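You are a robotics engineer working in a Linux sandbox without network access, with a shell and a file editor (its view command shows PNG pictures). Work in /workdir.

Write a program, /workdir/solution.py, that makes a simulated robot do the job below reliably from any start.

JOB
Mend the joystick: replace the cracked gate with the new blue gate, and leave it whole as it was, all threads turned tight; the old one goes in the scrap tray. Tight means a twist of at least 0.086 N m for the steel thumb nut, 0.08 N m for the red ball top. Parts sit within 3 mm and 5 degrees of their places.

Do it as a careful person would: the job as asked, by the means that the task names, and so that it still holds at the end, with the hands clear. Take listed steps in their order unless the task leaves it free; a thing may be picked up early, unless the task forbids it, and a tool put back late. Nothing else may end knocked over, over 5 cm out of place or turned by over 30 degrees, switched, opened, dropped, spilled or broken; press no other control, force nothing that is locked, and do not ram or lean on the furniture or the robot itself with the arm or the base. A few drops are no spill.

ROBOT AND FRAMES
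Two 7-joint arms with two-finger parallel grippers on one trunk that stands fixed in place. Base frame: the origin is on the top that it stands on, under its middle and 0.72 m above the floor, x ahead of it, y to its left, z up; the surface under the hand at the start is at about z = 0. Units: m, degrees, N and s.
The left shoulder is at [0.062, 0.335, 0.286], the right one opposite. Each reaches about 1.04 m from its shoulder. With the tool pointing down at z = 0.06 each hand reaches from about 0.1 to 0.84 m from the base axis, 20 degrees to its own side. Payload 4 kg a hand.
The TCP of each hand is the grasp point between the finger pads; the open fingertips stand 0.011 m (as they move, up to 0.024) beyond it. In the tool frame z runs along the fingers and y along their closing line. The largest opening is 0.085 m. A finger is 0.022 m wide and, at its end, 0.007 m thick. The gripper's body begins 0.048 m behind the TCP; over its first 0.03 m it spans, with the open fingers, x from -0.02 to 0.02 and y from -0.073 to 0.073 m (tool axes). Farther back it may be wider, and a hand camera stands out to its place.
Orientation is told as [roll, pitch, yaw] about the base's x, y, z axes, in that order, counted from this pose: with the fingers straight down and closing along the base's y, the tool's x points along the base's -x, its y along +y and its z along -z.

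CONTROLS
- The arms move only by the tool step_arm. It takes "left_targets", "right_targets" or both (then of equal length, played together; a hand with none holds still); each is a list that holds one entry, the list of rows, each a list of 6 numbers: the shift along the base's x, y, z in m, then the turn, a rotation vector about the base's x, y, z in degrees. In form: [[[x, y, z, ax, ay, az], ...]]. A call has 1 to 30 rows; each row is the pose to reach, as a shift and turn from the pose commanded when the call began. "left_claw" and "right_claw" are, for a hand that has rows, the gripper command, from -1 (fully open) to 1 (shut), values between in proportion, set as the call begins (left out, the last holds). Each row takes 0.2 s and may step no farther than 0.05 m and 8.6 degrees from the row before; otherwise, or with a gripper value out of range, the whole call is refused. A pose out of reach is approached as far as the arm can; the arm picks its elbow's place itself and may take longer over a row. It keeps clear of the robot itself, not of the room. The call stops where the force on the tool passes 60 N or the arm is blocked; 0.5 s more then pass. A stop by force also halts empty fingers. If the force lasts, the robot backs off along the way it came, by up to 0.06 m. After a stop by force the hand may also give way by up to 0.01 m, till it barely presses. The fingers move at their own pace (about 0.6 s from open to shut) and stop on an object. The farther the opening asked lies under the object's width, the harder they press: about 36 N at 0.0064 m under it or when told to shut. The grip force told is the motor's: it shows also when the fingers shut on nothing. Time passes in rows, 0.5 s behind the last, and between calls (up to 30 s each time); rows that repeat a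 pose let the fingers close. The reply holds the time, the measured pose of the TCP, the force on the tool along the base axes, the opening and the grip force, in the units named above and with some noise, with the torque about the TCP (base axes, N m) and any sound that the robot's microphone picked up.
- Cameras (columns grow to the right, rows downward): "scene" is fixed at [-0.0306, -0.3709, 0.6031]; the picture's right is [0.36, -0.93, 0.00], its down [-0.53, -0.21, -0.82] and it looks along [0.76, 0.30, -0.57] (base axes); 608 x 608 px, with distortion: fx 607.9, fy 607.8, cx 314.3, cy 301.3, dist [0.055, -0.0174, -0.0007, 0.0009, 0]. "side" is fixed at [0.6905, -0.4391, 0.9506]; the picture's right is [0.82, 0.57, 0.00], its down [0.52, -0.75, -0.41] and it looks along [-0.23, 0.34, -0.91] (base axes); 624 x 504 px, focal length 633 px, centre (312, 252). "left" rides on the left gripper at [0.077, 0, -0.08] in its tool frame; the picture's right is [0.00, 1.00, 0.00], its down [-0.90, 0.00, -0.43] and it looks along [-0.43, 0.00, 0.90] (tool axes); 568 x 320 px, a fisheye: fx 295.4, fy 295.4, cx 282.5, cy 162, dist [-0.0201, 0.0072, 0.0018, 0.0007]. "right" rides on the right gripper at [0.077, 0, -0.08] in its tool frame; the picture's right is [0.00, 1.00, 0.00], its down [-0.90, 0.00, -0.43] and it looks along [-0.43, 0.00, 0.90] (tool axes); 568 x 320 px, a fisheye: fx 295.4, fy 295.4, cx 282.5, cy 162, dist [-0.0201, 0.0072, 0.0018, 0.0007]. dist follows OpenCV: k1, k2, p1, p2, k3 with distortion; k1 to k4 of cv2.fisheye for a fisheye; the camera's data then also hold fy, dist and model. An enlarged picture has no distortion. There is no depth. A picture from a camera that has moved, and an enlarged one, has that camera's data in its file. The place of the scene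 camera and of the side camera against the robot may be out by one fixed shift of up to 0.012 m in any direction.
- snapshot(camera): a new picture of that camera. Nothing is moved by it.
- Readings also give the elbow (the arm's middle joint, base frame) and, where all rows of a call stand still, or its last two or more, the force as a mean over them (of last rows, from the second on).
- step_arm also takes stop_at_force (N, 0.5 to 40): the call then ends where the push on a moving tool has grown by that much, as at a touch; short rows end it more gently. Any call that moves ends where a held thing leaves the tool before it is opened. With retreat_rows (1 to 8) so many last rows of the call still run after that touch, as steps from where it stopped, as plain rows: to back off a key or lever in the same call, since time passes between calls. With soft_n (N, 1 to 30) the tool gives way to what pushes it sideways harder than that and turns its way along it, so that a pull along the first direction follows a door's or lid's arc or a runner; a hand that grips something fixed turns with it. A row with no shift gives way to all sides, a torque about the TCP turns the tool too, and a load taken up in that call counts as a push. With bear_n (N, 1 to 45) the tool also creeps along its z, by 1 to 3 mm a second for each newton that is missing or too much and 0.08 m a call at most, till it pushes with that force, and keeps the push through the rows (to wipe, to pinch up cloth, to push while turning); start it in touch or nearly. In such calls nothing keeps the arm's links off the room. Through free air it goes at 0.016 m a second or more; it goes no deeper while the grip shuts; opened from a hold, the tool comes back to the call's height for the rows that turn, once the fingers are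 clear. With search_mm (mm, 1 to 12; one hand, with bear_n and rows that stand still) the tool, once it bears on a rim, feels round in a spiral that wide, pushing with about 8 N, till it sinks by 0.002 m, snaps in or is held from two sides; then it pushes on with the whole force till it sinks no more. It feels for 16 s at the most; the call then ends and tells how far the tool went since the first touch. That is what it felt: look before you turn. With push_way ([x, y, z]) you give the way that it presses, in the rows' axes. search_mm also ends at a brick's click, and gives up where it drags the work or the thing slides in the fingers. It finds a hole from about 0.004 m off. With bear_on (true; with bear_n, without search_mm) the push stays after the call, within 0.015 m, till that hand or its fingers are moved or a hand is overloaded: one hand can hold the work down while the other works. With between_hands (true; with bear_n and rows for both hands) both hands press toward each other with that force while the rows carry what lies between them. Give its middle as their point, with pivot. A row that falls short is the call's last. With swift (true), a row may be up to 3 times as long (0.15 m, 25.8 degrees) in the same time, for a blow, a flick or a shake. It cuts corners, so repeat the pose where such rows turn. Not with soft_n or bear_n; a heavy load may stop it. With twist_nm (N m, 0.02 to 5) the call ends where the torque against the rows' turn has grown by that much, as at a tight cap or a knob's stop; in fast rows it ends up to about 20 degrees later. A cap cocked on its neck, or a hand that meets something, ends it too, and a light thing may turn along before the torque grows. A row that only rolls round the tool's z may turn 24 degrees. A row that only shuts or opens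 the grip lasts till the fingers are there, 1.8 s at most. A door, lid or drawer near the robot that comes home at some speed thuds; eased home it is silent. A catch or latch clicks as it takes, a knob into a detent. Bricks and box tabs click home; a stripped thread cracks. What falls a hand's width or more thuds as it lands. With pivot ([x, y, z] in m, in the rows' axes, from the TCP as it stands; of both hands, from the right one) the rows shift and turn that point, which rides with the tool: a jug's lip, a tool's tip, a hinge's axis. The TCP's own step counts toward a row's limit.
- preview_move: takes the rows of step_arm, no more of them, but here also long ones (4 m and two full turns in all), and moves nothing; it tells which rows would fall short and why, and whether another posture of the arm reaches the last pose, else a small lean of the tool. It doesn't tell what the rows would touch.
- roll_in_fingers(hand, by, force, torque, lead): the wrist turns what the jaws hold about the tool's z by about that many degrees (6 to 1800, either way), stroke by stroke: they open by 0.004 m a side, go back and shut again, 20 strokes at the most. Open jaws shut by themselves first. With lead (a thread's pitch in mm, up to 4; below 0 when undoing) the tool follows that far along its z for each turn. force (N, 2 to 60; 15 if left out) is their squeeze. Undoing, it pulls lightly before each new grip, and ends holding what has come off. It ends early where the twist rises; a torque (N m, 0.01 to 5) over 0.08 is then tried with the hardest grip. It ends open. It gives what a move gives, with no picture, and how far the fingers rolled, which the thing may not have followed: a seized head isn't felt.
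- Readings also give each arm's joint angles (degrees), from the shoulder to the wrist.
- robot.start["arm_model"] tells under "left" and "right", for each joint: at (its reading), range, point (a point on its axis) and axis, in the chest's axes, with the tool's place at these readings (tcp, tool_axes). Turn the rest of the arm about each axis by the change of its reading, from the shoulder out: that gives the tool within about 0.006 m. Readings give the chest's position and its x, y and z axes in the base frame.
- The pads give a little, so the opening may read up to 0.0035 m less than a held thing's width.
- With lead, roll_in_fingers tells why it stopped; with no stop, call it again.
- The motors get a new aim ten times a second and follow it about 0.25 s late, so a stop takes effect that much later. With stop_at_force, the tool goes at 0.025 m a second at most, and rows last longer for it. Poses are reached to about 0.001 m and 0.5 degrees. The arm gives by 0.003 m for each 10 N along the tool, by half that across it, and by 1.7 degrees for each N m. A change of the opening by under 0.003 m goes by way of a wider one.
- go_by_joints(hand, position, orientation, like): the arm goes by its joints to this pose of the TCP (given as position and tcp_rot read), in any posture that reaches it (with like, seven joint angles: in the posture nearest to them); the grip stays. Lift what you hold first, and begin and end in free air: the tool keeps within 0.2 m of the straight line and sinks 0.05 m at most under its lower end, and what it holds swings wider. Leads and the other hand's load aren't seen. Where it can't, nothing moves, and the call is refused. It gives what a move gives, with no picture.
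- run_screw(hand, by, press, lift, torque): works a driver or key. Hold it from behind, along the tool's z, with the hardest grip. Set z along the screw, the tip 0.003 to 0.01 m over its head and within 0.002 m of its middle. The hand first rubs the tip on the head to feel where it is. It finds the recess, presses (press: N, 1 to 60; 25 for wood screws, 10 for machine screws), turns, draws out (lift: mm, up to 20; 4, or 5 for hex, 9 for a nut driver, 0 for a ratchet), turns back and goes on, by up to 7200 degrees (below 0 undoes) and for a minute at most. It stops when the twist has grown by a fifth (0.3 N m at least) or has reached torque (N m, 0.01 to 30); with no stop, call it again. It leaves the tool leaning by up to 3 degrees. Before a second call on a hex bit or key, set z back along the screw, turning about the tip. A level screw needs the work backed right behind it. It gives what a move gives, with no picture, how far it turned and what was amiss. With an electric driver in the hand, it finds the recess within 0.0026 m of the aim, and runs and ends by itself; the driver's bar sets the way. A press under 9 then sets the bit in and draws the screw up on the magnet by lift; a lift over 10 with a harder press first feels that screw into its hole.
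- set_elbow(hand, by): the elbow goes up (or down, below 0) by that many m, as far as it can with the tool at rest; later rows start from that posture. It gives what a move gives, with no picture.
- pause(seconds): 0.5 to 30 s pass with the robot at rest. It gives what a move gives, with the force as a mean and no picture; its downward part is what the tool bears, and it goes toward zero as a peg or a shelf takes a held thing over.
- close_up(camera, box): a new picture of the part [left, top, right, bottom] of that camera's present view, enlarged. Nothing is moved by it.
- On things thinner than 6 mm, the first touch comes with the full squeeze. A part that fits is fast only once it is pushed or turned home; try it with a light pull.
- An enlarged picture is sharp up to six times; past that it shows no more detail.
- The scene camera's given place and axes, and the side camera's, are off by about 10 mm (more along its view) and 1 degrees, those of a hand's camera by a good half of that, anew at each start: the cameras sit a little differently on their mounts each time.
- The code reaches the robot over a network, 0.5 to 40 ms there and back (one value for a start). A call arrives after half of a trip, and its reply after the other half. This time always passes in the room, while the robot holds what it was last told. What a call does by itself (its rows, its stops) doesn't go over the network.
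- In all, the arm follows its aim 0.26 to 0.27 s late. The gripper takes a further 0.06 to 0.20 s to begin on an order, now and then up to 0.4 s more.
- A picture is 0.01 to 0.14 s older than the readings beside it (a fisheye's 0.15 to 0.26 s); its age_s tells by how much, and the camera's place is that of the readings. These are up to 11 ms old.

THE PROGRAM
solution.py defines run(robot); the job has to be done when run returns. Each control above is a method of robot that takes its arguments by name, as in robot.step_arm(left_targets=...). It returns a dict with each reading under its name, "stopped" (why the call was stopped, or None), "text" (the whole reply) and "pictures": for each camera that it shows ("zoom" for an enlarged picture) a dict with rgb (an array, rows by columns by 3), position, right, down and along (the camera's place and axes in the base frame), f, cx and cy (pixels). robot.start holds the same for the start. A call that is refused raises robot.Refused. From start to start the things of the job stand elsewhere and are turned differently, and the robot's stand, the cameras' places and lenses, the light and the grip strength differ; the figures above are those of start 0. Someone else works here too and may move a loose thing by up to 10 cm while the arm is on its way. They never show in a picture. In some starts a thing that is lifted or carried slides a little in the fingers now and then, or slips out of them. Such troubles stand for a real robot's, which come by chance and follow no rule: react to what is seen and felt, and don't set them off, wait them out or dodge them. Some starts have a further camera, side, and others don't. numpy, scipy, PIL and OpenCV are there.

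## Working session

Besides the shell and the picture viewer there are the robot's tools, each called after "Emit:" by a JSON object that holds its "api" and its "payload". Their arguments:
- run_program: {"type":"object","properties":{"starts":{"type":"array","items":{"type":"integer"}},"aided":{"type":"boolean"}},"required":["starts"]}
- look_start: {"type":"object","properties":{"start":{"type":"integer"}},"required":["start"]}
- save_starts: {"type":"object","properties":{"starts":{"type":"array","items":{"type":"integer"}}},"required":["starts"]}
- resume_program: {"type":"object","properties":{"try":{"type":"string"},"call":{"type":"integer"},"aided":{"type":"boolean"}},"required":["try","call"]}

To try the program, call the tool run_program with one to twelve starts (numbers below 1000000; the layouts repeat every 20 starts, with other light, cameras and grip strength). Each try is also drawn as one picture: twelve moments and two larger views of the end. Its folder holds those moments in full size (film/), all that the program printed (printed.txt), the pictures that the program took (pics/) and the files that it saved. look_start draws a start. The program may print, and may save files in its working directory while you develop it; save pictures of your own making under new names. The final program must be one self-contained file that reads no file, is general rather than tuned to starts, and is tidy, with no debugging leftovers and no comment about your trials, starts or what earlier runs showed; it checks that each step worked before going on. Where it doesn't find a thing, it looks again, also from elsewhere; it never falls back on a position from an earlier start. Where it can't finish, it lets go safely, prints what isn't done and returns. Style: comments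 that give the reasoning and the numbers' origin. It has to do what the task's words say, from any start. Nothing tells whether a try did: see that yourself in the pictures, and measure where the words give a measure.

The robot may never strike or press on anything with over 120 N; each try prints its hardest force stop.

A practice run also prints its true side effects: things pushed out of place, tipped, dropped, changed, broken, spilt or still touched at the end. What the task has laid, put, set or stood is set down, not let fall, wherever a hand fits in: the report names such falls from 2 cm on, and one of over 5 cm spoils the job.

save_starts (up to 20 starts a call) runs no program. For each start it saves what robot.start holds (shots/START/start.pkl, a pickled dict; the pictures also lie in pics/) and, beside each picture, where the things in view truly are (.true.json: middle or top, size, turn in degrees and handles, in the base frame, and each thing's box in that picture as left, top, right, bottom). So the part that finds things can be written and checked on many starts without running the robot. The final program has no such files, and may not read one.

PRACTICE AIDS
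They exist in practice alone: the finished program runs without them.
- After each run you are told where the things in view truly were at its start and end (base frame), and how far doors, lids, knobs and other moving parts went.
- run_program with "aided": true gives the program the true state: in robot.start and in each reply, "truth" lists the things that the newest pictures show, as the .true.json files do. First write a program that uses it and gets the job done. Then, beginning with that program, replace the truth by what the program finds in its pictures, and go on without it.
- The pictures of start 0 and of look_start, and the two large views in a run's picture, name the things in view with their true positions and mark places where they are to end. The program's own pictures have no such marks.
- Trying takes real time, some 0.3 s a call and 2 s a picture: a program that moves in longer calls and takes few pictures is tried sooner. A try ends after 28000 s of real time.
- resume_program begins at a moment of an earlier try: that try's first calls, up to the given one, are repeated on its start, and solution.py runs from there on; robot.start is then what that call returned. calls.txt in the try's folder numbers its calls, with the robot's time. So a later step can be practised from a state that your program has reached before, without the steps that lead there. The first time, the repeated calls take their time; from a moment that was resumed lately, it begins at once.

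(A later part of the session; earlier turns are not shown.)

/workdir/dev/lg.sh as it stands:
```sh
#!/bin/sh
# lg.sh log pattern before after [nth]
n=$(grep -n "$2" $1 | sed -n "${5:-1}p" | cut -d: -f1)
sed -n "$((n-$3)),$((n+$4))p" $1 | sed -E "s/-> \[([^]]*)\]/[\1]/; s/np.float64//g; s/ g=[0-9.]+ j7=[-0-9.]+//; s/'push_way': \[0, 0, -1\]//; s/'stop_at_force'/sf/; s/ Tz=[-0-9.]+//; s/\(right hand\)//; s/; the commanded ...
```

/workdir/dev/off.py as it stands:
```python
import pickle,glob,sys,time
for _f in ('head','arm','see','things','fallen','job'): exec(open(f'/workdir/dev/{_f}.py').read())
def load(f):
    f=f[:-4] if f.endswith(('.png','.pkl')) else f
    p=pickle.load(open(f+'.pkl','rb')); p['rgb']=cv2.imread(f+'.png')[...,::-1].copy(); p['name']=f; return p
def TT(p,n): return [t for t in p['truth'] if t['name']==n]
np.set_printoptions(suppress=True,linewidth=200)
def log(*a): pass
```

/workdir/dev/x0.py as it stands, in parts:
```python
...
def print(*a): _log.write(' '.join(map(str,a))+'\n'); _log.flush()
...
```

```bash
cd /workdir && cp solution.py dev/v2/solution_clean.py; for d in 014_start102 014_start114 015_start128 015_start134 015_start138 015_start126; do echo "#### $d"; cat runs/$d/printed.txt | cut -c1-200 | head -8; W=170 sh dev/lg.sh runs/$d/log.txt '!! TROUBLE' 7 2; done
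```

```text
#### 014_start102
trouble 318 first thumb nut it slipped out of the fingers
12 []
  t=315.6 7x[0.0, 0.0, 6.0]  {sf: 4} [607.3, -230.6, 89.7] [0.1, -0.1, -9.6] F=[1.0, 0.6, -0.4] o=18.9 
        true steel thumb nut1 [0.608, -0.231, 0.068] 97.0 0
  t=316.8 3x[0.0, 0.0, 12.0]  {sf: 6} [607.9, -230.4, 102.7] [0.1, -0.1, -9.6] F=[-0.1, -0.2, -0.5] o=18.9 
        true steel thumb nut1 [0.608, -0.23, 0.081] 97.0 0
UNSCREWED 6.22
  t=318.3 5x[0.0, 0.0, 20.0]  {sf: 6} [607.7, -230.3, 122.7] [0.1, 0.0, -9.6] F=[0.1, -0.2, -0.4] o=0.0 
        true steel thumb nut1 [0.608, -0.231, 0.064] 101.0 0
!! TROUBLE first thumb nut it slipped out of the fingers
  t=319.2 1x[0.0, 0.0, 0.0] w9.0  [607.9, -230.5, 122.8] [0.1, -0.1, -9.6] F=[0.05, 0.27, -0.05] o=9.9 
  t=320.8 5x[0.0, 0.0, 20.0]  {sf: 6} [608.2, -230.5, 142.0] [0.1, -0.1, -9.6] F=[0.6, -0.1, 0.2] o=9.9 
#### 014_start114
trouble 486 gate cover it slipped out of the fingers
trouble 495 gate cover the fingers met something over the gate cover
trouble 507 gate cover the fingers met something over the gate cover
trouble 519 gate cover the fingers met something over the gate cover
trouble 531 gate cover the fingers met something over the gate cover
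Not finished: the fingers met something over the gate cover
4 []
  t=482.1 11x[0.0, 0.0, 54.8]  {sf: 6} [599.5, -213.4, 122.2] [-0.1, 0.0, -89.5] F=[0.0, -0.3, 0.1] o=58.0 
        true clear gate cover1 [0.599, -0.212, 0.105] 1.0 0
  t=482.9 1x[0.0, 0.0, 33.0]   [598.9, -214.0, 155.2] [-0.1, 0.0, -89.6] F=[0.2, -0.3, -0.7] o=58.0 
        true clear gate cover1 [0.599, -0.213, 0.138] 1.0 0
SPOT gate cover 21.8 [-0.18 -0.03] 0.0
  t=485.5 4x[-142.4, -10.2, 0.0]/3   [510.7, -219.5, 155.3] [0.6, -0.1, -87.4] F=[0.0, -0.4, 1.1] o=0.0 heard: thud | stopped in row 4 : the held thing left the tool
        true clear gate cover1 [0.497, -0.218, 0.01] 2.0 0
!! TROUBLE gate cover it slipped out of the fingers
  t=486.4 1x[0.0, 0.0, 0.0] w9.0  [510.6, -219.6, 154.6] [0.3, 0.1, -87.4] F=[-0.04, 0.11, 0.15] o=10.0 
== take gate cover
#### 015_start128
trouble 438 second thumb nut it slipped out of the fingers
12 []
        true steel thumb nut2 [0.547, -0.111, 0.134] 109.0 0
SPOT gate cover 21.0 [-0.075 -0.105] 90.0
SPOT second thumb nut 20.0 [-0.24 -0.12] 0.0
  t=432.8 13x[-165.7, -207.3, 0.0]/95   [382.2, -317.5, 155.0] [0.2, 0.0, -91.0] F=[0.4, 0.6, -0.1] o=19.1 
        true steel thumb nut2 [0.382, -0.317, 0.134] 15.0 0
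  t=438.3 23x[0.0, 0.0, -112.7]  {sf: 4} [381.6, -317.5, 42.6] [0.1, 0.0, -90.8] F=[-1.0, -1.6, 1.6] o=0.0 stopped in row 23 FORCE
        true steel thumb nut2 [0.382, -0.317, 0.013] 16.0 0
!! TROUBLE second thumb nut it slipped out of the fingers
  t=439.4 1x[0.0, 0.0, 0.0] w9.0  [381.8, -317.5, 43.0] [0.1, 0.0, -90.8] F=[0.34, -0.16, 1.17] o=10.1 
  t=441.1 5x[0.0, 0.0, 20.0]  {sf: 6} [381.6, -317.6, 62.3] [0.1, 0.0, -90.9] F=[-0.1, -0.8, 0.1] o=10.1 
#### 015_start134
trouble 481 gate cover it slipped out of the fingers
trouble 596 blue gate it slipped out of the fingers
trouble 721 blue gate the blue gate does not slide on
12 []
  t=475.9 1x[0.0, 0.0, 0.0] w0.0  [600.2, -213.0, 67.3] [-0.2, 0.0, -89.5] F=[0.0, 0.04, 0.11] o=58.0 
  pic p015_measure_grasp_gate
GRASP gate cover True [ 1.00e-02  0.00e+00 -2.03e+01  0.00e+00  0.00e+00] [ 0.45  0.14  0.09  0.42 -0.2 ] 0.93
  t=479.8 11x[0.0, 0.0, 54.8]  {sf: 6} [599.6, -213.2, 122.9] [-0.1, 0.0, -89.6] F=[-0.2, -0.6, -0.2] o=58.0 
        true clear gate cover1 [0.599, -0.213, 0.098] 0.0 4
  t=481.0 1x[0.0, 0.0, 33.0]   [600.6, -213.6, 156.1] [-0.1, -0.1, -89.6] F=[-0.1, 0.6, 0.4] o=0.0 stopped in row 1 : the held thing left the tool
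        true clear gate cover1 [0.601, -0.213, 0.05] 0.0 0
!! TROUBLE gate cover it slipped out of the fingers
  t=482.1 1x[0.0, 0.0, 0.0] w9.0  [600.7, -213.7, 156.1] [-0.1, -0.1, -89.6] F=[0.15, 0.11, 0.12] o=10.0 
== take gate cover
#### 015_start138
trouble 540 cracked gate it slipped out of the fingers
trouble 554 cracked gate the fingers met something over the cracked gate
trouble 567 cracked gate the fingers met something over the cracked gate
trouble 579 cracked gate the fingers met something over the cracked gate
trouble 593 cracked gate the fingers met something over the cracked gate
Not finished: the fingers met something over the cracked gate
5 []
  pic p018_inspect_cracked
SEARCH scrap tray [(0.9, [403.9, -179.5, 7.0], (1.9)), (0.39, [422.3, -159.5, 6.6], (-88.1)), (0.35, [443.3, -158.8, 6.4], (-88.0))]
  t=536.2 4x[-119.9, -32.0, -0.6]/2   [405.9, -177.4, 155.3] [0.4, 0.6, -88.4] F=[-0.1, 0.4, -0.6] o=54.0 
        true cracked gate1 [0.406, -0.177, 0.132] 2.0 1
  t=540.3 23x[0.0, 0.0, -111.5]  {sf: 4} [404.5, -178.7, 77.0] [0.4, 0.6, -88.5] F=[-0.4, 0.3, -0.4] o=0.1 stopped in row 18 : the held thing left the tool
        true cracked gate1 [0.416, -0.178, 0.016] 1.0 0
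        true scrap tray1 [0.404, -0.181, 0.02] 2.0 0
!! TROUBLE cracked gate it slipped out of the fingers
  t=541.2 1x[0.0, 0.0, 0.0] w9.1  [404.3, -179.6, 76.6] [0.4, 0.6, -88.5] F=[-0.39, -0.1, -0.13] o=10.1 
  t=542.8 5x[0.0, 0.0, 20.0]  {sf: 6} [403.7, -178.9, 98.2] [0.4, 0.6, -88.5] F=[0.0, 0.1, 1.0] o=10.1 
#### 015_start126
trouble 913 dust sleeve the fingers did not close on the dust sleeve
12 []
  t=904.2 4x[96.0, -48.0, 0.0]/27   [681.9, -248.9, 153.7] [0.0, 0.4, -89.9] F=[-0.4, 0.2, -0.5] o=28.5 
  pic p040_inspect_
SEARCH dust sleeve [(0.78, [683.1, -281.8, 7.0], (-0.0)), (0.37, [663.6, -321.0, 7.0], (0.3)), (0.26, [685.0, -321.7, 7.0], (-0.0))]
  t=907.0 1x[0.3, -32.8, 0.3]/0 w25.5  [683.9, -281.7, 154.7] [0.0, -0.2, -89.2] F=[0.1, -0.6, 0.5] o=25.4 
  t=912.1 23x[0.0, 0.0, -113.0]  {sf: 4} [683.2, -281.8, 41.3] [-0.1, -0.2, -89.2] F=[-0.4, -0.3, -0.8] o=25.4 
        true white dust sleeve1 [0.766, -0.301, 0.021] 27.0 0
  t=913.2 1x[0.0, 0.0, 0.0] w0.0  [683.2, -282.0, 42.4] [0.2, 0.3, -89.2] F=[0.23, 0.25, -0.16] o=0.0 
!! TROUBLE dust sleeve the fingers did not close on the dust sleeve
  t=914.4 1x[0.0, 0.0, 0.0] w9.0  [683.2, -282.0, 42.3] [0.2, 0.3, -89.2] F=[-0.1, 0.03, 0.23] o=9.9 
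  t=915.9 5x[0.0, 0.0, 20.0]  {sf: 6} [682.7, -282.1, 62.1] [0.2, 0.3, -89.2] F=[0.6, -0.4, 0.2] o=9.9 
```

```bash
cd /workdir && grep -h 'DROP\|LOST' runs/016_*/log.txt | cut -c1-130 | head -120; cat dev/t9.py
```

```text
DROP ball top from [-15.  -6.] to [-84.  -8.] z 0.023 yaw -121 tilt 130 pic 10
DROP ball top from [-19.  29.] to [-41.  23.] z 0.064 yaw 96 tilt 128 pic 18
LOST ball top the ball top was not found
DROP dust sleeve from [-6. -4.] to [-40. -16.] z 0.051 yaw -151 tilt 180 pic 46
LOST dust sleeve the dust sleeve was not found
DROP first thumb nut from [-23.  38.] to [-24.  42.] z 0.062 yaw 8 tilt 41 pic 69
LOST first thumb nut the fingers met something over the first thumb nut
LOST second thumb nut the fingers met something over the second thumb nut
LOST gate cover the fingers met something over the gate cover
LOST cracked gate the fingers met something over the cracked gate
DROP blue gate from [8. 2.] to [1. 0.] z 0.07 yaw -3 tilt 15 pic 103
LOST blue gate the fingers met something over the blue gate
DROP ball top from [-7. -9.] to [-41. -52.] z 0.064 yaw -88 tilt 132 pic 10
LOST ball top the fingers met something over the ball top
DROP dust sleeve from [ 20. -81.] to [  41. -110.] z 0.018 yaw 128 tilt 107 pic 18
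LOST dust sleeve the dust sleeve was not found
DROP first thumb nut from [-19. -41.] to [-20. -40.] z 0.059 yaw 26 tilt 0 pic 42
LOST first thumb nut the fingers met something over the first thumb nut
DROP second thumb nut from [-8.  6.] to [-17.  17.] z 0.059 yaw 64 tilt 180 pic 47
LOST second thumb nut the second thumb nut was not found
LOST gate cover the fingers met something over the gate cover
LOST cracked gate the fingers met something over the cracked gate
DROP blue gate from [21.  3.] to [55.  1.] z 0.057 yaw 180 tilt 165 pic 109
LOST blue gate the blue gate was not found
DROP ball top from [-37. -52.] to [-42. -49.] z 0.065 yaw -23 tilt 17 pic 11
LOST ball top the fingers met something over the ball top
DROP dust sleeve from [  2. -10.] to [  2. -20.] z 0.071 yaw 0 tilt 80 pic 27
LOST dust sleeve the dust sleeve was not found
LOST first thumb nut the fingers met something over the first thumb nut
DROP second thumb nut from [-50.  44.] to [-41.  42.] z 0.047 yaw -89 tilt 90 pic 51
LOST second thumb nut the second thumb nut was not found
LOST gate cover the gate cover does not come free
LOST cracked gate the fingers did not close on the cracked gate
LOST blue gate the arm stopped short (out of reach)
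DROP ball top from [-12.  17.] to [-41.  18.] z 0.064 yaw 25 tilt 79 pic 10
LOST ball top the ball top was not found
DROP dust sleeve from [-11.   9.] to [-14.  25.] z 0.064 yaw 27 tilt 107 pic 41
LOST dust sleeve the dust sleeve was not found
DROP first thumb nut from [-24. -57.] to [-24. -59.] z 0.057 yaw 22 tilt 21 pic 63
LOST first thumb nut the first thumb nut was not found
DROP second thumb nut from [-21.  -1.] to [-21.  -1.] z 0.059 yaw 23 tilt 0 pic 101
LOST second thumb nut the fingers met something over the second thumb nut
LOST gate cover the fingers met something over the gate cover
LOST cracked gate the fingers met something over the cracked gate
DROP blue gate from [196.  23.] to [260.  18.] z 0.02 yaw 173 tilt 180 pic 112
LOST blue gate the arm stopped short (out of reach)
DROP ball top from [ -1. -69.] to [ -1. -69.] z 0.067 yaw -22 tilt 0 pic 10
DROP ball top from [  9. -62.] to [ 739. -758.] z -0.704 yaw 52 tilt 0 pic 16
LOST ball top the arm stopped short (out of reach)
DROP dust sleeve from [  4. -39.] to [  4. -39.] z 0.079 yaw 0 tilt 0 pic 18
LOST dust sleeve the dust sleeve was not found
LOST first thumb nut the fingers met something over the first thumb nut
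DROP second thumb nut from [-76.  67.] to [-84.  68.] z 0.013 yaw 148 tilt 180 pic 62
LOST second thumb nut the second thumb nut was not found
LOST gate cover the gate cover does not come free
LOST cracked gate the fingers did not close on the cracked gate
DROP blue gate from [54. 29.] to [53. 29.] z 0.06 yaw 1 tilt 5 pic 119
DROP blue gate from [144.  72.] to [ 94. 155.] z 0.012 yaw 24 tilt 180 pic 125
DROP blue gate from [43. 21.] to [44. 21.] z 0.057 yaw -179 tilt 177 pic 133
DROP blue gate from [64. 32.] to [62. 32.] z 0.061 yaw -165 tilt 173 pic 139
DROP ball top from [-35. -23.] to [-41. -23.] z 0.063 yaw 25 tilt 54 pic 10
LOST ball top the ball top was not found
DROP dust sleeve from [-20. -17.] to [  6. -10.] z 0.064 yaw -110 tilt 107 pic 62
LOST dust sleeve the dust sleeve was not found
LOST first thumb nut the fingers met something over the first thumb nut
DROP second thumb nut from [-4. 33.] to [-24.  -7.] z 0.062 yaw 140 tilt 90 pic 90
LOST second thumb nut the second thumb nut was not found
LOST gate cover the gate cover does not come free
LOST cracked gate the fingers did not close on the cracked gate
LOST blue gate the arm stopped short (out of reach)
DROP ball top from [-70.  -7.] to [-123.   86.] z 0.027 yaw 137 tilt 104 pic 10
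LOST ball top the fingers met something over the ball top
DROP dust sleeve from [-6.  4.] to [-22.  22.] z 0.064 yaw 74 tilt 107 pic 19
LOST dust sleeve the dust sleeve was not found
DROP first thumb nut from [ -3. -56.] to [ -3. -59.] z 0.057 yaw 18 tilt 21 pic 45
LOST first thumb nut the first thumb nut was not found
DROP second thumb nut from [-1.  0.] to [-43. -36.] z 0.047 yaw 102 tilt 90 pic 83
LOST second thumb nut the second thumb nut was not found
DROP gate cover from [-93. -20.] to [-137.   15.] z 0.028 yaw 43 tilt 15 pic 120
LOST gate cover the fingers met something over the gate cover
DROP cracked gate from [-43.  15.] to [-33. -19.] z 0.057 yaw -6 tilt 15 pic 127
LOST cracked gate the fingers did not close on the cracked gate
DROP blue gate from [174.  29.] to [175.  29.] z 0.062 yaw 15 tilt 0 pic 136
LOST blue gate the arm stopped short (out of reach)
exec(open('dev/off.py').read())
sys.path.insert(0,'.'); from truth import truth
class R: start=pickle.load(open('shots/0/start.pkl','rb'))
def log(*a):
    if a[0]=='SPOT': last[:]=a
last=[]
for s in range(20):
    T=truth(s); j=Job(R); k=T['joystick case']; j.case=np.array([*place([*k['centre'][:2],k['yaw']],[-0.068,0,0])[:2],k['yaw']])
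    g=T['blue gate']; j.new_gate.lay([*g['centre'][:2],0.015],g['yaw']); j.board.lay(place([*g['centre'][:2],g['yaw']],[-0.215,-0.06,0]),g['yaw'])
    t=T['scrap tray']; j.tray.lay([*t['centre'][:2],0.007],t['yaw']); out=f'{s:2d}'; t0=time.time()
    def sd(spot,yaw): j.held.lay(spot,yaw); j.held=None
    j.set_down=sd
    for p in (j.ball,j.sleeve,*j.nuts,j.cover,j.new_gate):
        p.on_stack=False; j.held=p
        try: j.park(p); out+=f' | {last[2]:4.1f} {last[3][0]*1000:4.0f} {last[3][1]*1000:4.0f} {last[4]:3.0f} w{wrap(j.ways_to_grip(p)[0][0]+90-j.board.yaw):.0f}'
        except Unfinished as e: out+=' | none'
    print(out,'%.1fs'%(time.time()-t0))
```

```bash
cd /workdir && grep -l preview dev/*.py; grep -rh -i -A3 'preview\|would fall\|would be\|posture' runs/00*/printed.txt | cut -c1-400 | head -30; python3 - <<'E'
import pickle,numpy as np
s=pickle.load(open('shots/0/start.pkl','rb'))
m=s['arm_model']['right']
print(m if not isinstance(m,dict) else '\n'.join(f'{k}: {v}' for k,v in m.items()))
print(s['text'][:1500])
E
cat truth.py; nproc
```

```text
right hand would fall short: row 1, 2 (row 1: joint 4 at its end (1 is at the shoulder); short by 0.123 m and 0.0 degrees; no clear posture reaches the last pose from here; it does with the tool turned by [1.0, -30.0, 0.0] degrees about the base axes)
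t=4.3 p=[0.5949, -0.162, 0.1431] r=[-0.3, 0.1, -89.0] F=[0.5, 0.3, -1.1] T=[-0.03, 0.0, 0.02] o=0.05 g=0.1 stop=None right joints allow a turn about the tool's z of: [280.0, -140.0]
t=5.9 p=[0.5941, -0.1604, 0.1096] r=[0.0, 0.2, -89.0] F=[-0.8, 0.1, 0.5] T=[-0.02, 0.01, 0.0] o=0.05 g=0.0 stop=None right joints allow a turn about the tool's z of: [290.0, -140.0]
ROLL {'by': -360, 'force': 20, 'lead': -1.0} t=46.8 p=[0.5945, -0.1596, 0.1121] r=[0.1, 0.2, -89.3] F=[0.9, 1.3, 0.3] T=[0.03, -0.01, 0.0] o=0.0509 g=0.0 stop=None fingers rolled: -360.0 | strokes: 4 real 39.4
at: [-44.41, 30.64, -81.56, 84.1, 30.3, 90.77, 144.63]
range: [[-175.0, 175.0], [-126.0, 126.0], [-175.0, 175.0], [2.0, 145.0], [-175.0, 175.0], [-117.0, 117.0], [-175.0, 175.0]]
point: [[0.06, -0.33, -0.1283], [0.0562, -0.3338, 0.0], [0.1284, -0.4134, 0.181], [0.2018, -0.484, 0.3653], [0.3685, -0.359, 0.3714], [0.4548, -0.2976, 0.3729], [0.4549, -0.2974, 0.2054]]
axis: [[0.0, 0.0, 1.0], [0.6998, 0.7144, 0.0], [-0.3641, 0.3567, -0.8604], [-0.5053, 0.7003, 0.5042], [-0.8156, -0.5784, -0.0141], [-0.5784, 0.8157, -0.0003], [-0.0007, -0.0001, 1.0]]
slides: [False, False, False, False, False, False, False]
tcp: [0.4549, -0.2974, 0.0634]
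tool_axes: [[-1.0, 0.0004, -0.0007], [0.0004, 1.0, 0.0002], [0.0007, 0.0001, -1.0]]
t: 0.0
left_position: [0.4533, 0.0776, 0.3294]
left_tcp_rot: [0.0, 0.0, 0.0]
left_force: [0.8, -0.3, -0.5]
left_ft_torque: [0.01, -0.01, -0.02]
left_opening: 0.0853
left_finger_force: 0.0
left_joint angles: [20.5, 22.9, -18.9, 74.8, 7.3, 83.5, 141.2]
left_elbow: [0.2141, 0.2801, 0.6742]
right_position: [0.455, -0.2973, 0.3492]
right_tcp_rot: [0.0, 0.0, 0.0]
right_force: [0.4, -0.4, 0.2]
right_ft_torque: [0.02, -0.01, 0.05]
right_opening: 0.0853
right_finger_force: 0.0
right_joint angles: [-44.4, 30.6, -81.6, 84.1, 30.3, 90.8, 144.6]
right_elbow: [0.203, -0.4814, 0.6519]
chest position: [-0.0001, 0.0, 0.2859]
chest axes: [[1.0, -0.0002, 0.0], [0.0002, 1.0, 0.0], [0.0, 0.0, 1.0]]
import json,glob,pickle,numpy as np
def truth(s):
    T={}
    for f in glob.glob(f'/workdir/shots/{s}/pics/*.true.json'):
        for t in json.load(open(f))['things']:
            T[t['name']]=t
    return T
if __name__=='__main__':
  for s in range(20):
    T=truth(s)
    g=T['blue gate']; a=np.radians(g['yaw']); R=np.array([[np.cos(a),np.sin(a)],[-np.sin(a),np.cos(a)]])
    Bc=np.array(g['centre'][:2])-R.T@[0.215,0.06]
    out=f"{s:2d} B{np.round(Bc,3)} {g['yaw']:.0f} |"
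    for n in ['joystick case','scrap tray','leaflet']:
        t=T[n]; r=R@(np.array(t['centre'][:2])-Bc)
        out+=f" {n[:5]} ({r[0]:.3f},{r[1]:.3f}) {t['yaw']-g['yaw']:.0f}"
    d=np.array(g['centre'][:2])-[0.06,-0.33]
    st=pickle.load(open(f'shots/{s}/start.pkl','rb'))
    print(out,'D %.3f rad %.0f'%(np.linalg.norm(d),np.degrees(np.arctan2(d[1],d[0]))),'L',np.round(st['left_position'],2),'R',np.round(st['right_position'],2),st['right_joint angles'][2::4], [n for n in T if 'shirt' in n or 'board' in n].__len__())
2
```

View /workdir/runs/017_start162/film.png

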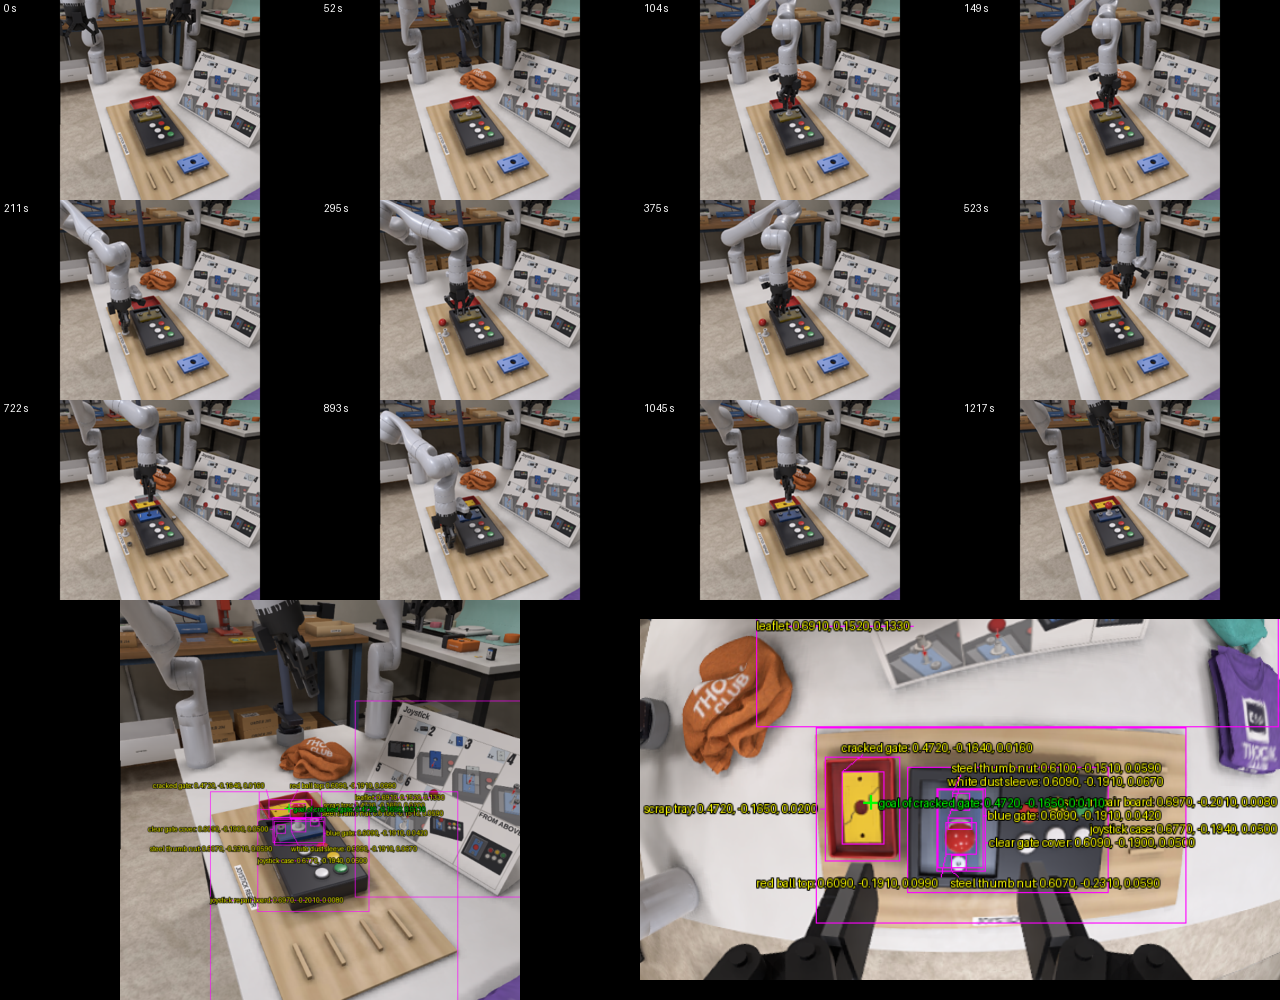

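```bash
cd /workdir && cat runs/016_start143/printed.txt | cut -c1-300 | tail -8; head -5 runs/016_start143/log.txt | cut -c1-400; for d in runs/015_start12[3-8]; do head -2 $d/log.txt | cut -c1-170; done; python3 truth.py | cut -c1-220
```

```text
  File "solution.py", line 1337, in run
    job=Job(robot); left=Arm(robot,'left'); left.move([*left.aim[:2],0.4]); left.move([0.36,0.3,0.42])
                                            ~~~~~~~~~^^^^^^^^^^^^^^^^^^^^^
  File "solution.py", line 213, in move
    raise Unfinished(f"the arm stopped short ({self.reply['stopped'] or 'out of reach'})")
<run_path>.Unfinished: the arm stopped short (out of reach)
  t=1.6 3x[0.0, 0.0, 102.1]   -> [541.0, -38.5, 388.3] [-0.2, -0.2, -0.1] F=[0.2, -0.4, 0.4] Tz=0.02 o=85.3 g=0.1 j7=142.7 left hand out of reach, approached as far as the arm can: row 3 (row 3: joint 6 at its end (1 is at the shoulder); short by 0.012 m and 0.0 degrees)
        true joystick case1 [0.629, -0.241, 0.05] 5.0 0
        true blue gate1 [0.846, -0.145, 0.02] 0.0 0
        true clear gate cover1 [0.561, -0.247, 0.05] 5.0 0
        true white dust sleeve1 [0.561, -0.247, 0.067] 5.0 0
  t=0.8 1x[0.0, 0.0, 30.0]   -> [460.2, 21.5, 401.4] [-0.1, 0.0, 0.0] F=[0.0, 0.2, 0.4] Tz=0.02 o=85.4 g=0.2 j7=139.2 
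        true joystick case1 [0.629, -0.241, 0.05] 5.0 0
  t=0.8 1x[0.0, 0.0, 29.7]   -> [458.0, 46.1, 399.6] [0.0, 0.0, 0.0] F=[0.2, 0.2, 0.3] Tz=-0.01 o=85.3 g=0.1 j7=142.1 
        true joystick case1 [0.656, -0.156, 0.05] -2.0 0
  t=0.8 1x[0.0, 0.0, 29.7]   -> [459.4, 22.2, 399.7] [0.0, 0.0, 0.0] F=[0.1, -0.4, -0.3] Tz=0.01 o=85.3 g=0.1 j7=141.3 
        true joystick case1 [0.654, -0.157, 0.05] 2.0 0
  t=1.3 1x[0.0, 0.0, 29.8]   -> [458.4, -29.0, 400.3] [0.0, 0.0, 0.0] F=[1.4, -0.3, 0.2] Tz=0.0 o=85.2 g=0.0 j7=138.8 
        true joystick case1 [0.64, -0.224, 0.05] -8.0 0
  t=1.3 1x[0.0, 0.0, 36.6]   -> [452.9, 78.7, 400.1] [0.0, 0.0, 0.0] F=[-0.6, 0.8, -0.4] Tz=0.0 o=85.2 g=0.0 j7=141.7 
        true joystick case1 [0.616, -0.15, 0.05] 0.0 0
 0 B[ 0.655 -0.206] 5 | joyst (0.012,0.047) -4 scrap (-0.225,0.040) 0 leafl (-0.053,0.374) -18 D 0.829 rad 14 L [0.45 0.08 0.33] R [ 0.46 -0.3   0.35] [-81.6, 144.6] 2
 1 B[ 0.625 -0.192] 6 | joyst (0.021,0.027) 7 scrap (-0.225,0.043) 0 leafl (0.129,0.309) -9 D 0.804 rad 16 L [0.45 0.07 0.37] R [ 0.46 -0.39  0.37] [64.1, -153.4] 2
 2 B[ 0.697 -0.201] 1 | joyst (-0.020,0.008) -3 scrap (-0.225,0.041) 0 leafl (0.000,0.353) 14 D 0.873 rad 13 L [0.54 0.07 0.31] R [ 0.42 -0.35  0.33] [77.2, 139.2] 2
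 3 B[ 0.631 -0.205] 0 | joyst (-0.002,-0.036) 5 scrap (-0.225,0.038) 0 leafl (-0.106,0.350) 3 D 0.807 rad 13 L [ 0.46 -0.02  0.37] R [ 0.45 -0.43  0.36] [79.2, -140.1] 2
 4 B[ 0.651 -0.201] -1 | joyst (0.002,0.008) -3 scrap (-0.225,0.039) 0 leafl (0.029,0.389) 12 D 0.828 rad 13 L [0.46 0.06 0.37] R [ 0.42 -0.4   0.33] [66.9, -154.1] 2
 5 B[ 0.659 -0.195] 1 | joyst (-0.002,0.039) -3 scrap (-0.225,0.038) 0 leafl (-0.041,0.339) 12 D 0.837 rad 14 L [0.54 0.06 0.31] R [ 0.49 -0.47  0.34] [63.9, -138.8] 1
 6 B[ 0.667 -0.199] 0 | joyst (-0.013,0.042) 2 scrap (-0.225,0.037) 0 leafl (-0.023,0.377) 10 D 0.844 rad 13 L [0.45 0.09 0.27] R [ 0.44 -0.33  0.32] [-92.8, 139.0] 2
 7 B[ 0.625 -0.195] 3 | joyst (0.013,-0.030) -11 scrap (-0.225,0.040) 0 leafl (0.010,0.355) -12 D 0.804 rad 15 L [0.54 0.01 0.3 ] R [ 0.26 -0.75  0.26] [-8.7, -119.1] 1
 8 B[ 0.623 -0.199] -1 | joyst (-0.008,0.049) 1 scrap (-0.225,0.037) 0 leafl (-0.070,0.345) 11 D 0.801 rad 13 L [0.54 0.09 0.27] R [ 0.43 -0.34  0.3 ] [78.3, 135.7] 2
 9 B[ 0.651 -0.198] -1 | joyst (-0.000,0.029) 0 scrap (-0.225,0.037) 0 leafl (-0.005,0.377) -1 D 0.829 rad 13 L [0.54 0.08 0.3 ] R [ 0.37 -0.27  0.33] [71.7, 130.4] 1
10 B[ 0.662 -0.164] 12 | joyst (0.019,-0.032) 9 scrap (-0.224,0.038) 0 leafl (0.096,0.334) -7 D 0.844 rad 19 L [0.46 0.07 0.37] R [ 0.38 -0.39  0.32] [66.8, 138.4] 1
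11 B[ 0.669 -0.193] 3 | joyst (0.014,0.013) 4 scrap (-0.225,0.040) 0 leafl (0.012,0.357) -18 D 0.847 rad 14 L [0.46 0.02 0.37] R [ 0.45 -0.39  0.26] [82.3, -136.1] 2
12 B[ 0.646 -0.159] 10 | joyst (0.013,-0.010) 18 scrap (-0.225,0.040) 0 leafl (0.070,0.337) -10 D 0.831 rad 19 L [0.46 0.   0.37] R [ 0.36 -0.29  0.36] [65.8, 132.8] 2
13 B[ 0.642 -0.189] 2 | joyst (-0.008,0.005) 2 scrap (-0.225,0.036) 0 leafl (-0.028,0.339) -20 D 0.822 rad 15 L [0.46 0.05 0.37] R [ 0.41 -0.36  0.32] [75.2, 139.3] 2
14 B[ 0.635 -0.182] 4 | joyst (0.030,-0.032) -4 scrap (0.041,0.171) 114 leafl (0.060,0.360) -4 D 0.816 rad 16 L [0.45 0.09 0.29] R [ 0.38 -0.26  0.35] [76.0, 131.4] 2
15 B[ 0.64  -0.181] 5 | joyst (0.025,-0.013) 6 scrap (-0.225,0.043) 0 leafl (0.072,0.345) 12 D 0.821 rad 16 L [0.46 0.03 0.37] R [ 0.34 -0.31  0.36] [62.9, 147.4] 1
16 B[ 0.683 -0.193] 6 | joyst (-0.015,-0.002) 2 scrap (-0.225,0.042) 0 leafl (0.042,0.332) -9 D 0.859 rad 15 L [0.46 0.02 0.37] R [ 0.46 -0.36  0.27] [61.2, -155.1] 2
17 B[ 0.656 -0.193] 4 | joyst (0.025,-0.010) 12 scrap (-0.224,0.043) 0 leafl (-0.052,0.358) -17 D 0.833 rad 15 L [0.46 0.   0.37] R [ 0.4  -0.37  0.34] [74.0, 144.1] 1
18 B[ 0.63  -0.213] 2 | joyst (0.009,-0.030) -10 scrap (-0.225,0.040) 0 leafl (0.051,0.334) 16 D 0.804 rad 13 L [ 0.46 -0.04  0.37] R [ 0.42 -0.46  0.32] [53.4, -146.7] 2
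19 B[ 0.633 -0.191] 3 | joyst (0.004,0.020) 4 scrap (-0.225,0.040) 0 leafl (0.066,0.309) 4 D 0.813 rad 15 L [0.46 0.01 0.37] R [ 0.52 -0.47  0.26] [50.0, -141.7] 2
```

```bash
cd /workdir && python3 - <<'E'
import cv2,numpy as np
a=cv2.imread('start0/pics/000_scene.png'); b=cv2.imread('start0/pics/000_side.png'); c=cv2.imread('shots/0/pics/000_right.png') 
print(a.shape,b.shape,None if c is None else c.shape)
E
ls runs/017_start162 runs/017_start162/film | head -40; ls shots/0/pics
```

```text
(608, 608, 3) (504, 624, 3) (320, 568, 3)
runs/017_start162:
calls.txt
film
film.png
pics
printed.txt
solution.py

runs/017_start162/film:
00_0s.png
01_52s.png
02_104s.png
03_149s.png
04_211s.png
05_295s.png
06_375s.png
07_523s.png
08_722s.png
09_893s.png
10_1045s.png
11_1217s.png
000_left.json
000_left.png
000_left.true.json
000_right.json
000_right.png
000_right.true.json
000_scene.json
000_scene.png
000_scene.true.json
000_side.json
000_side.png
000_side.true.json
```

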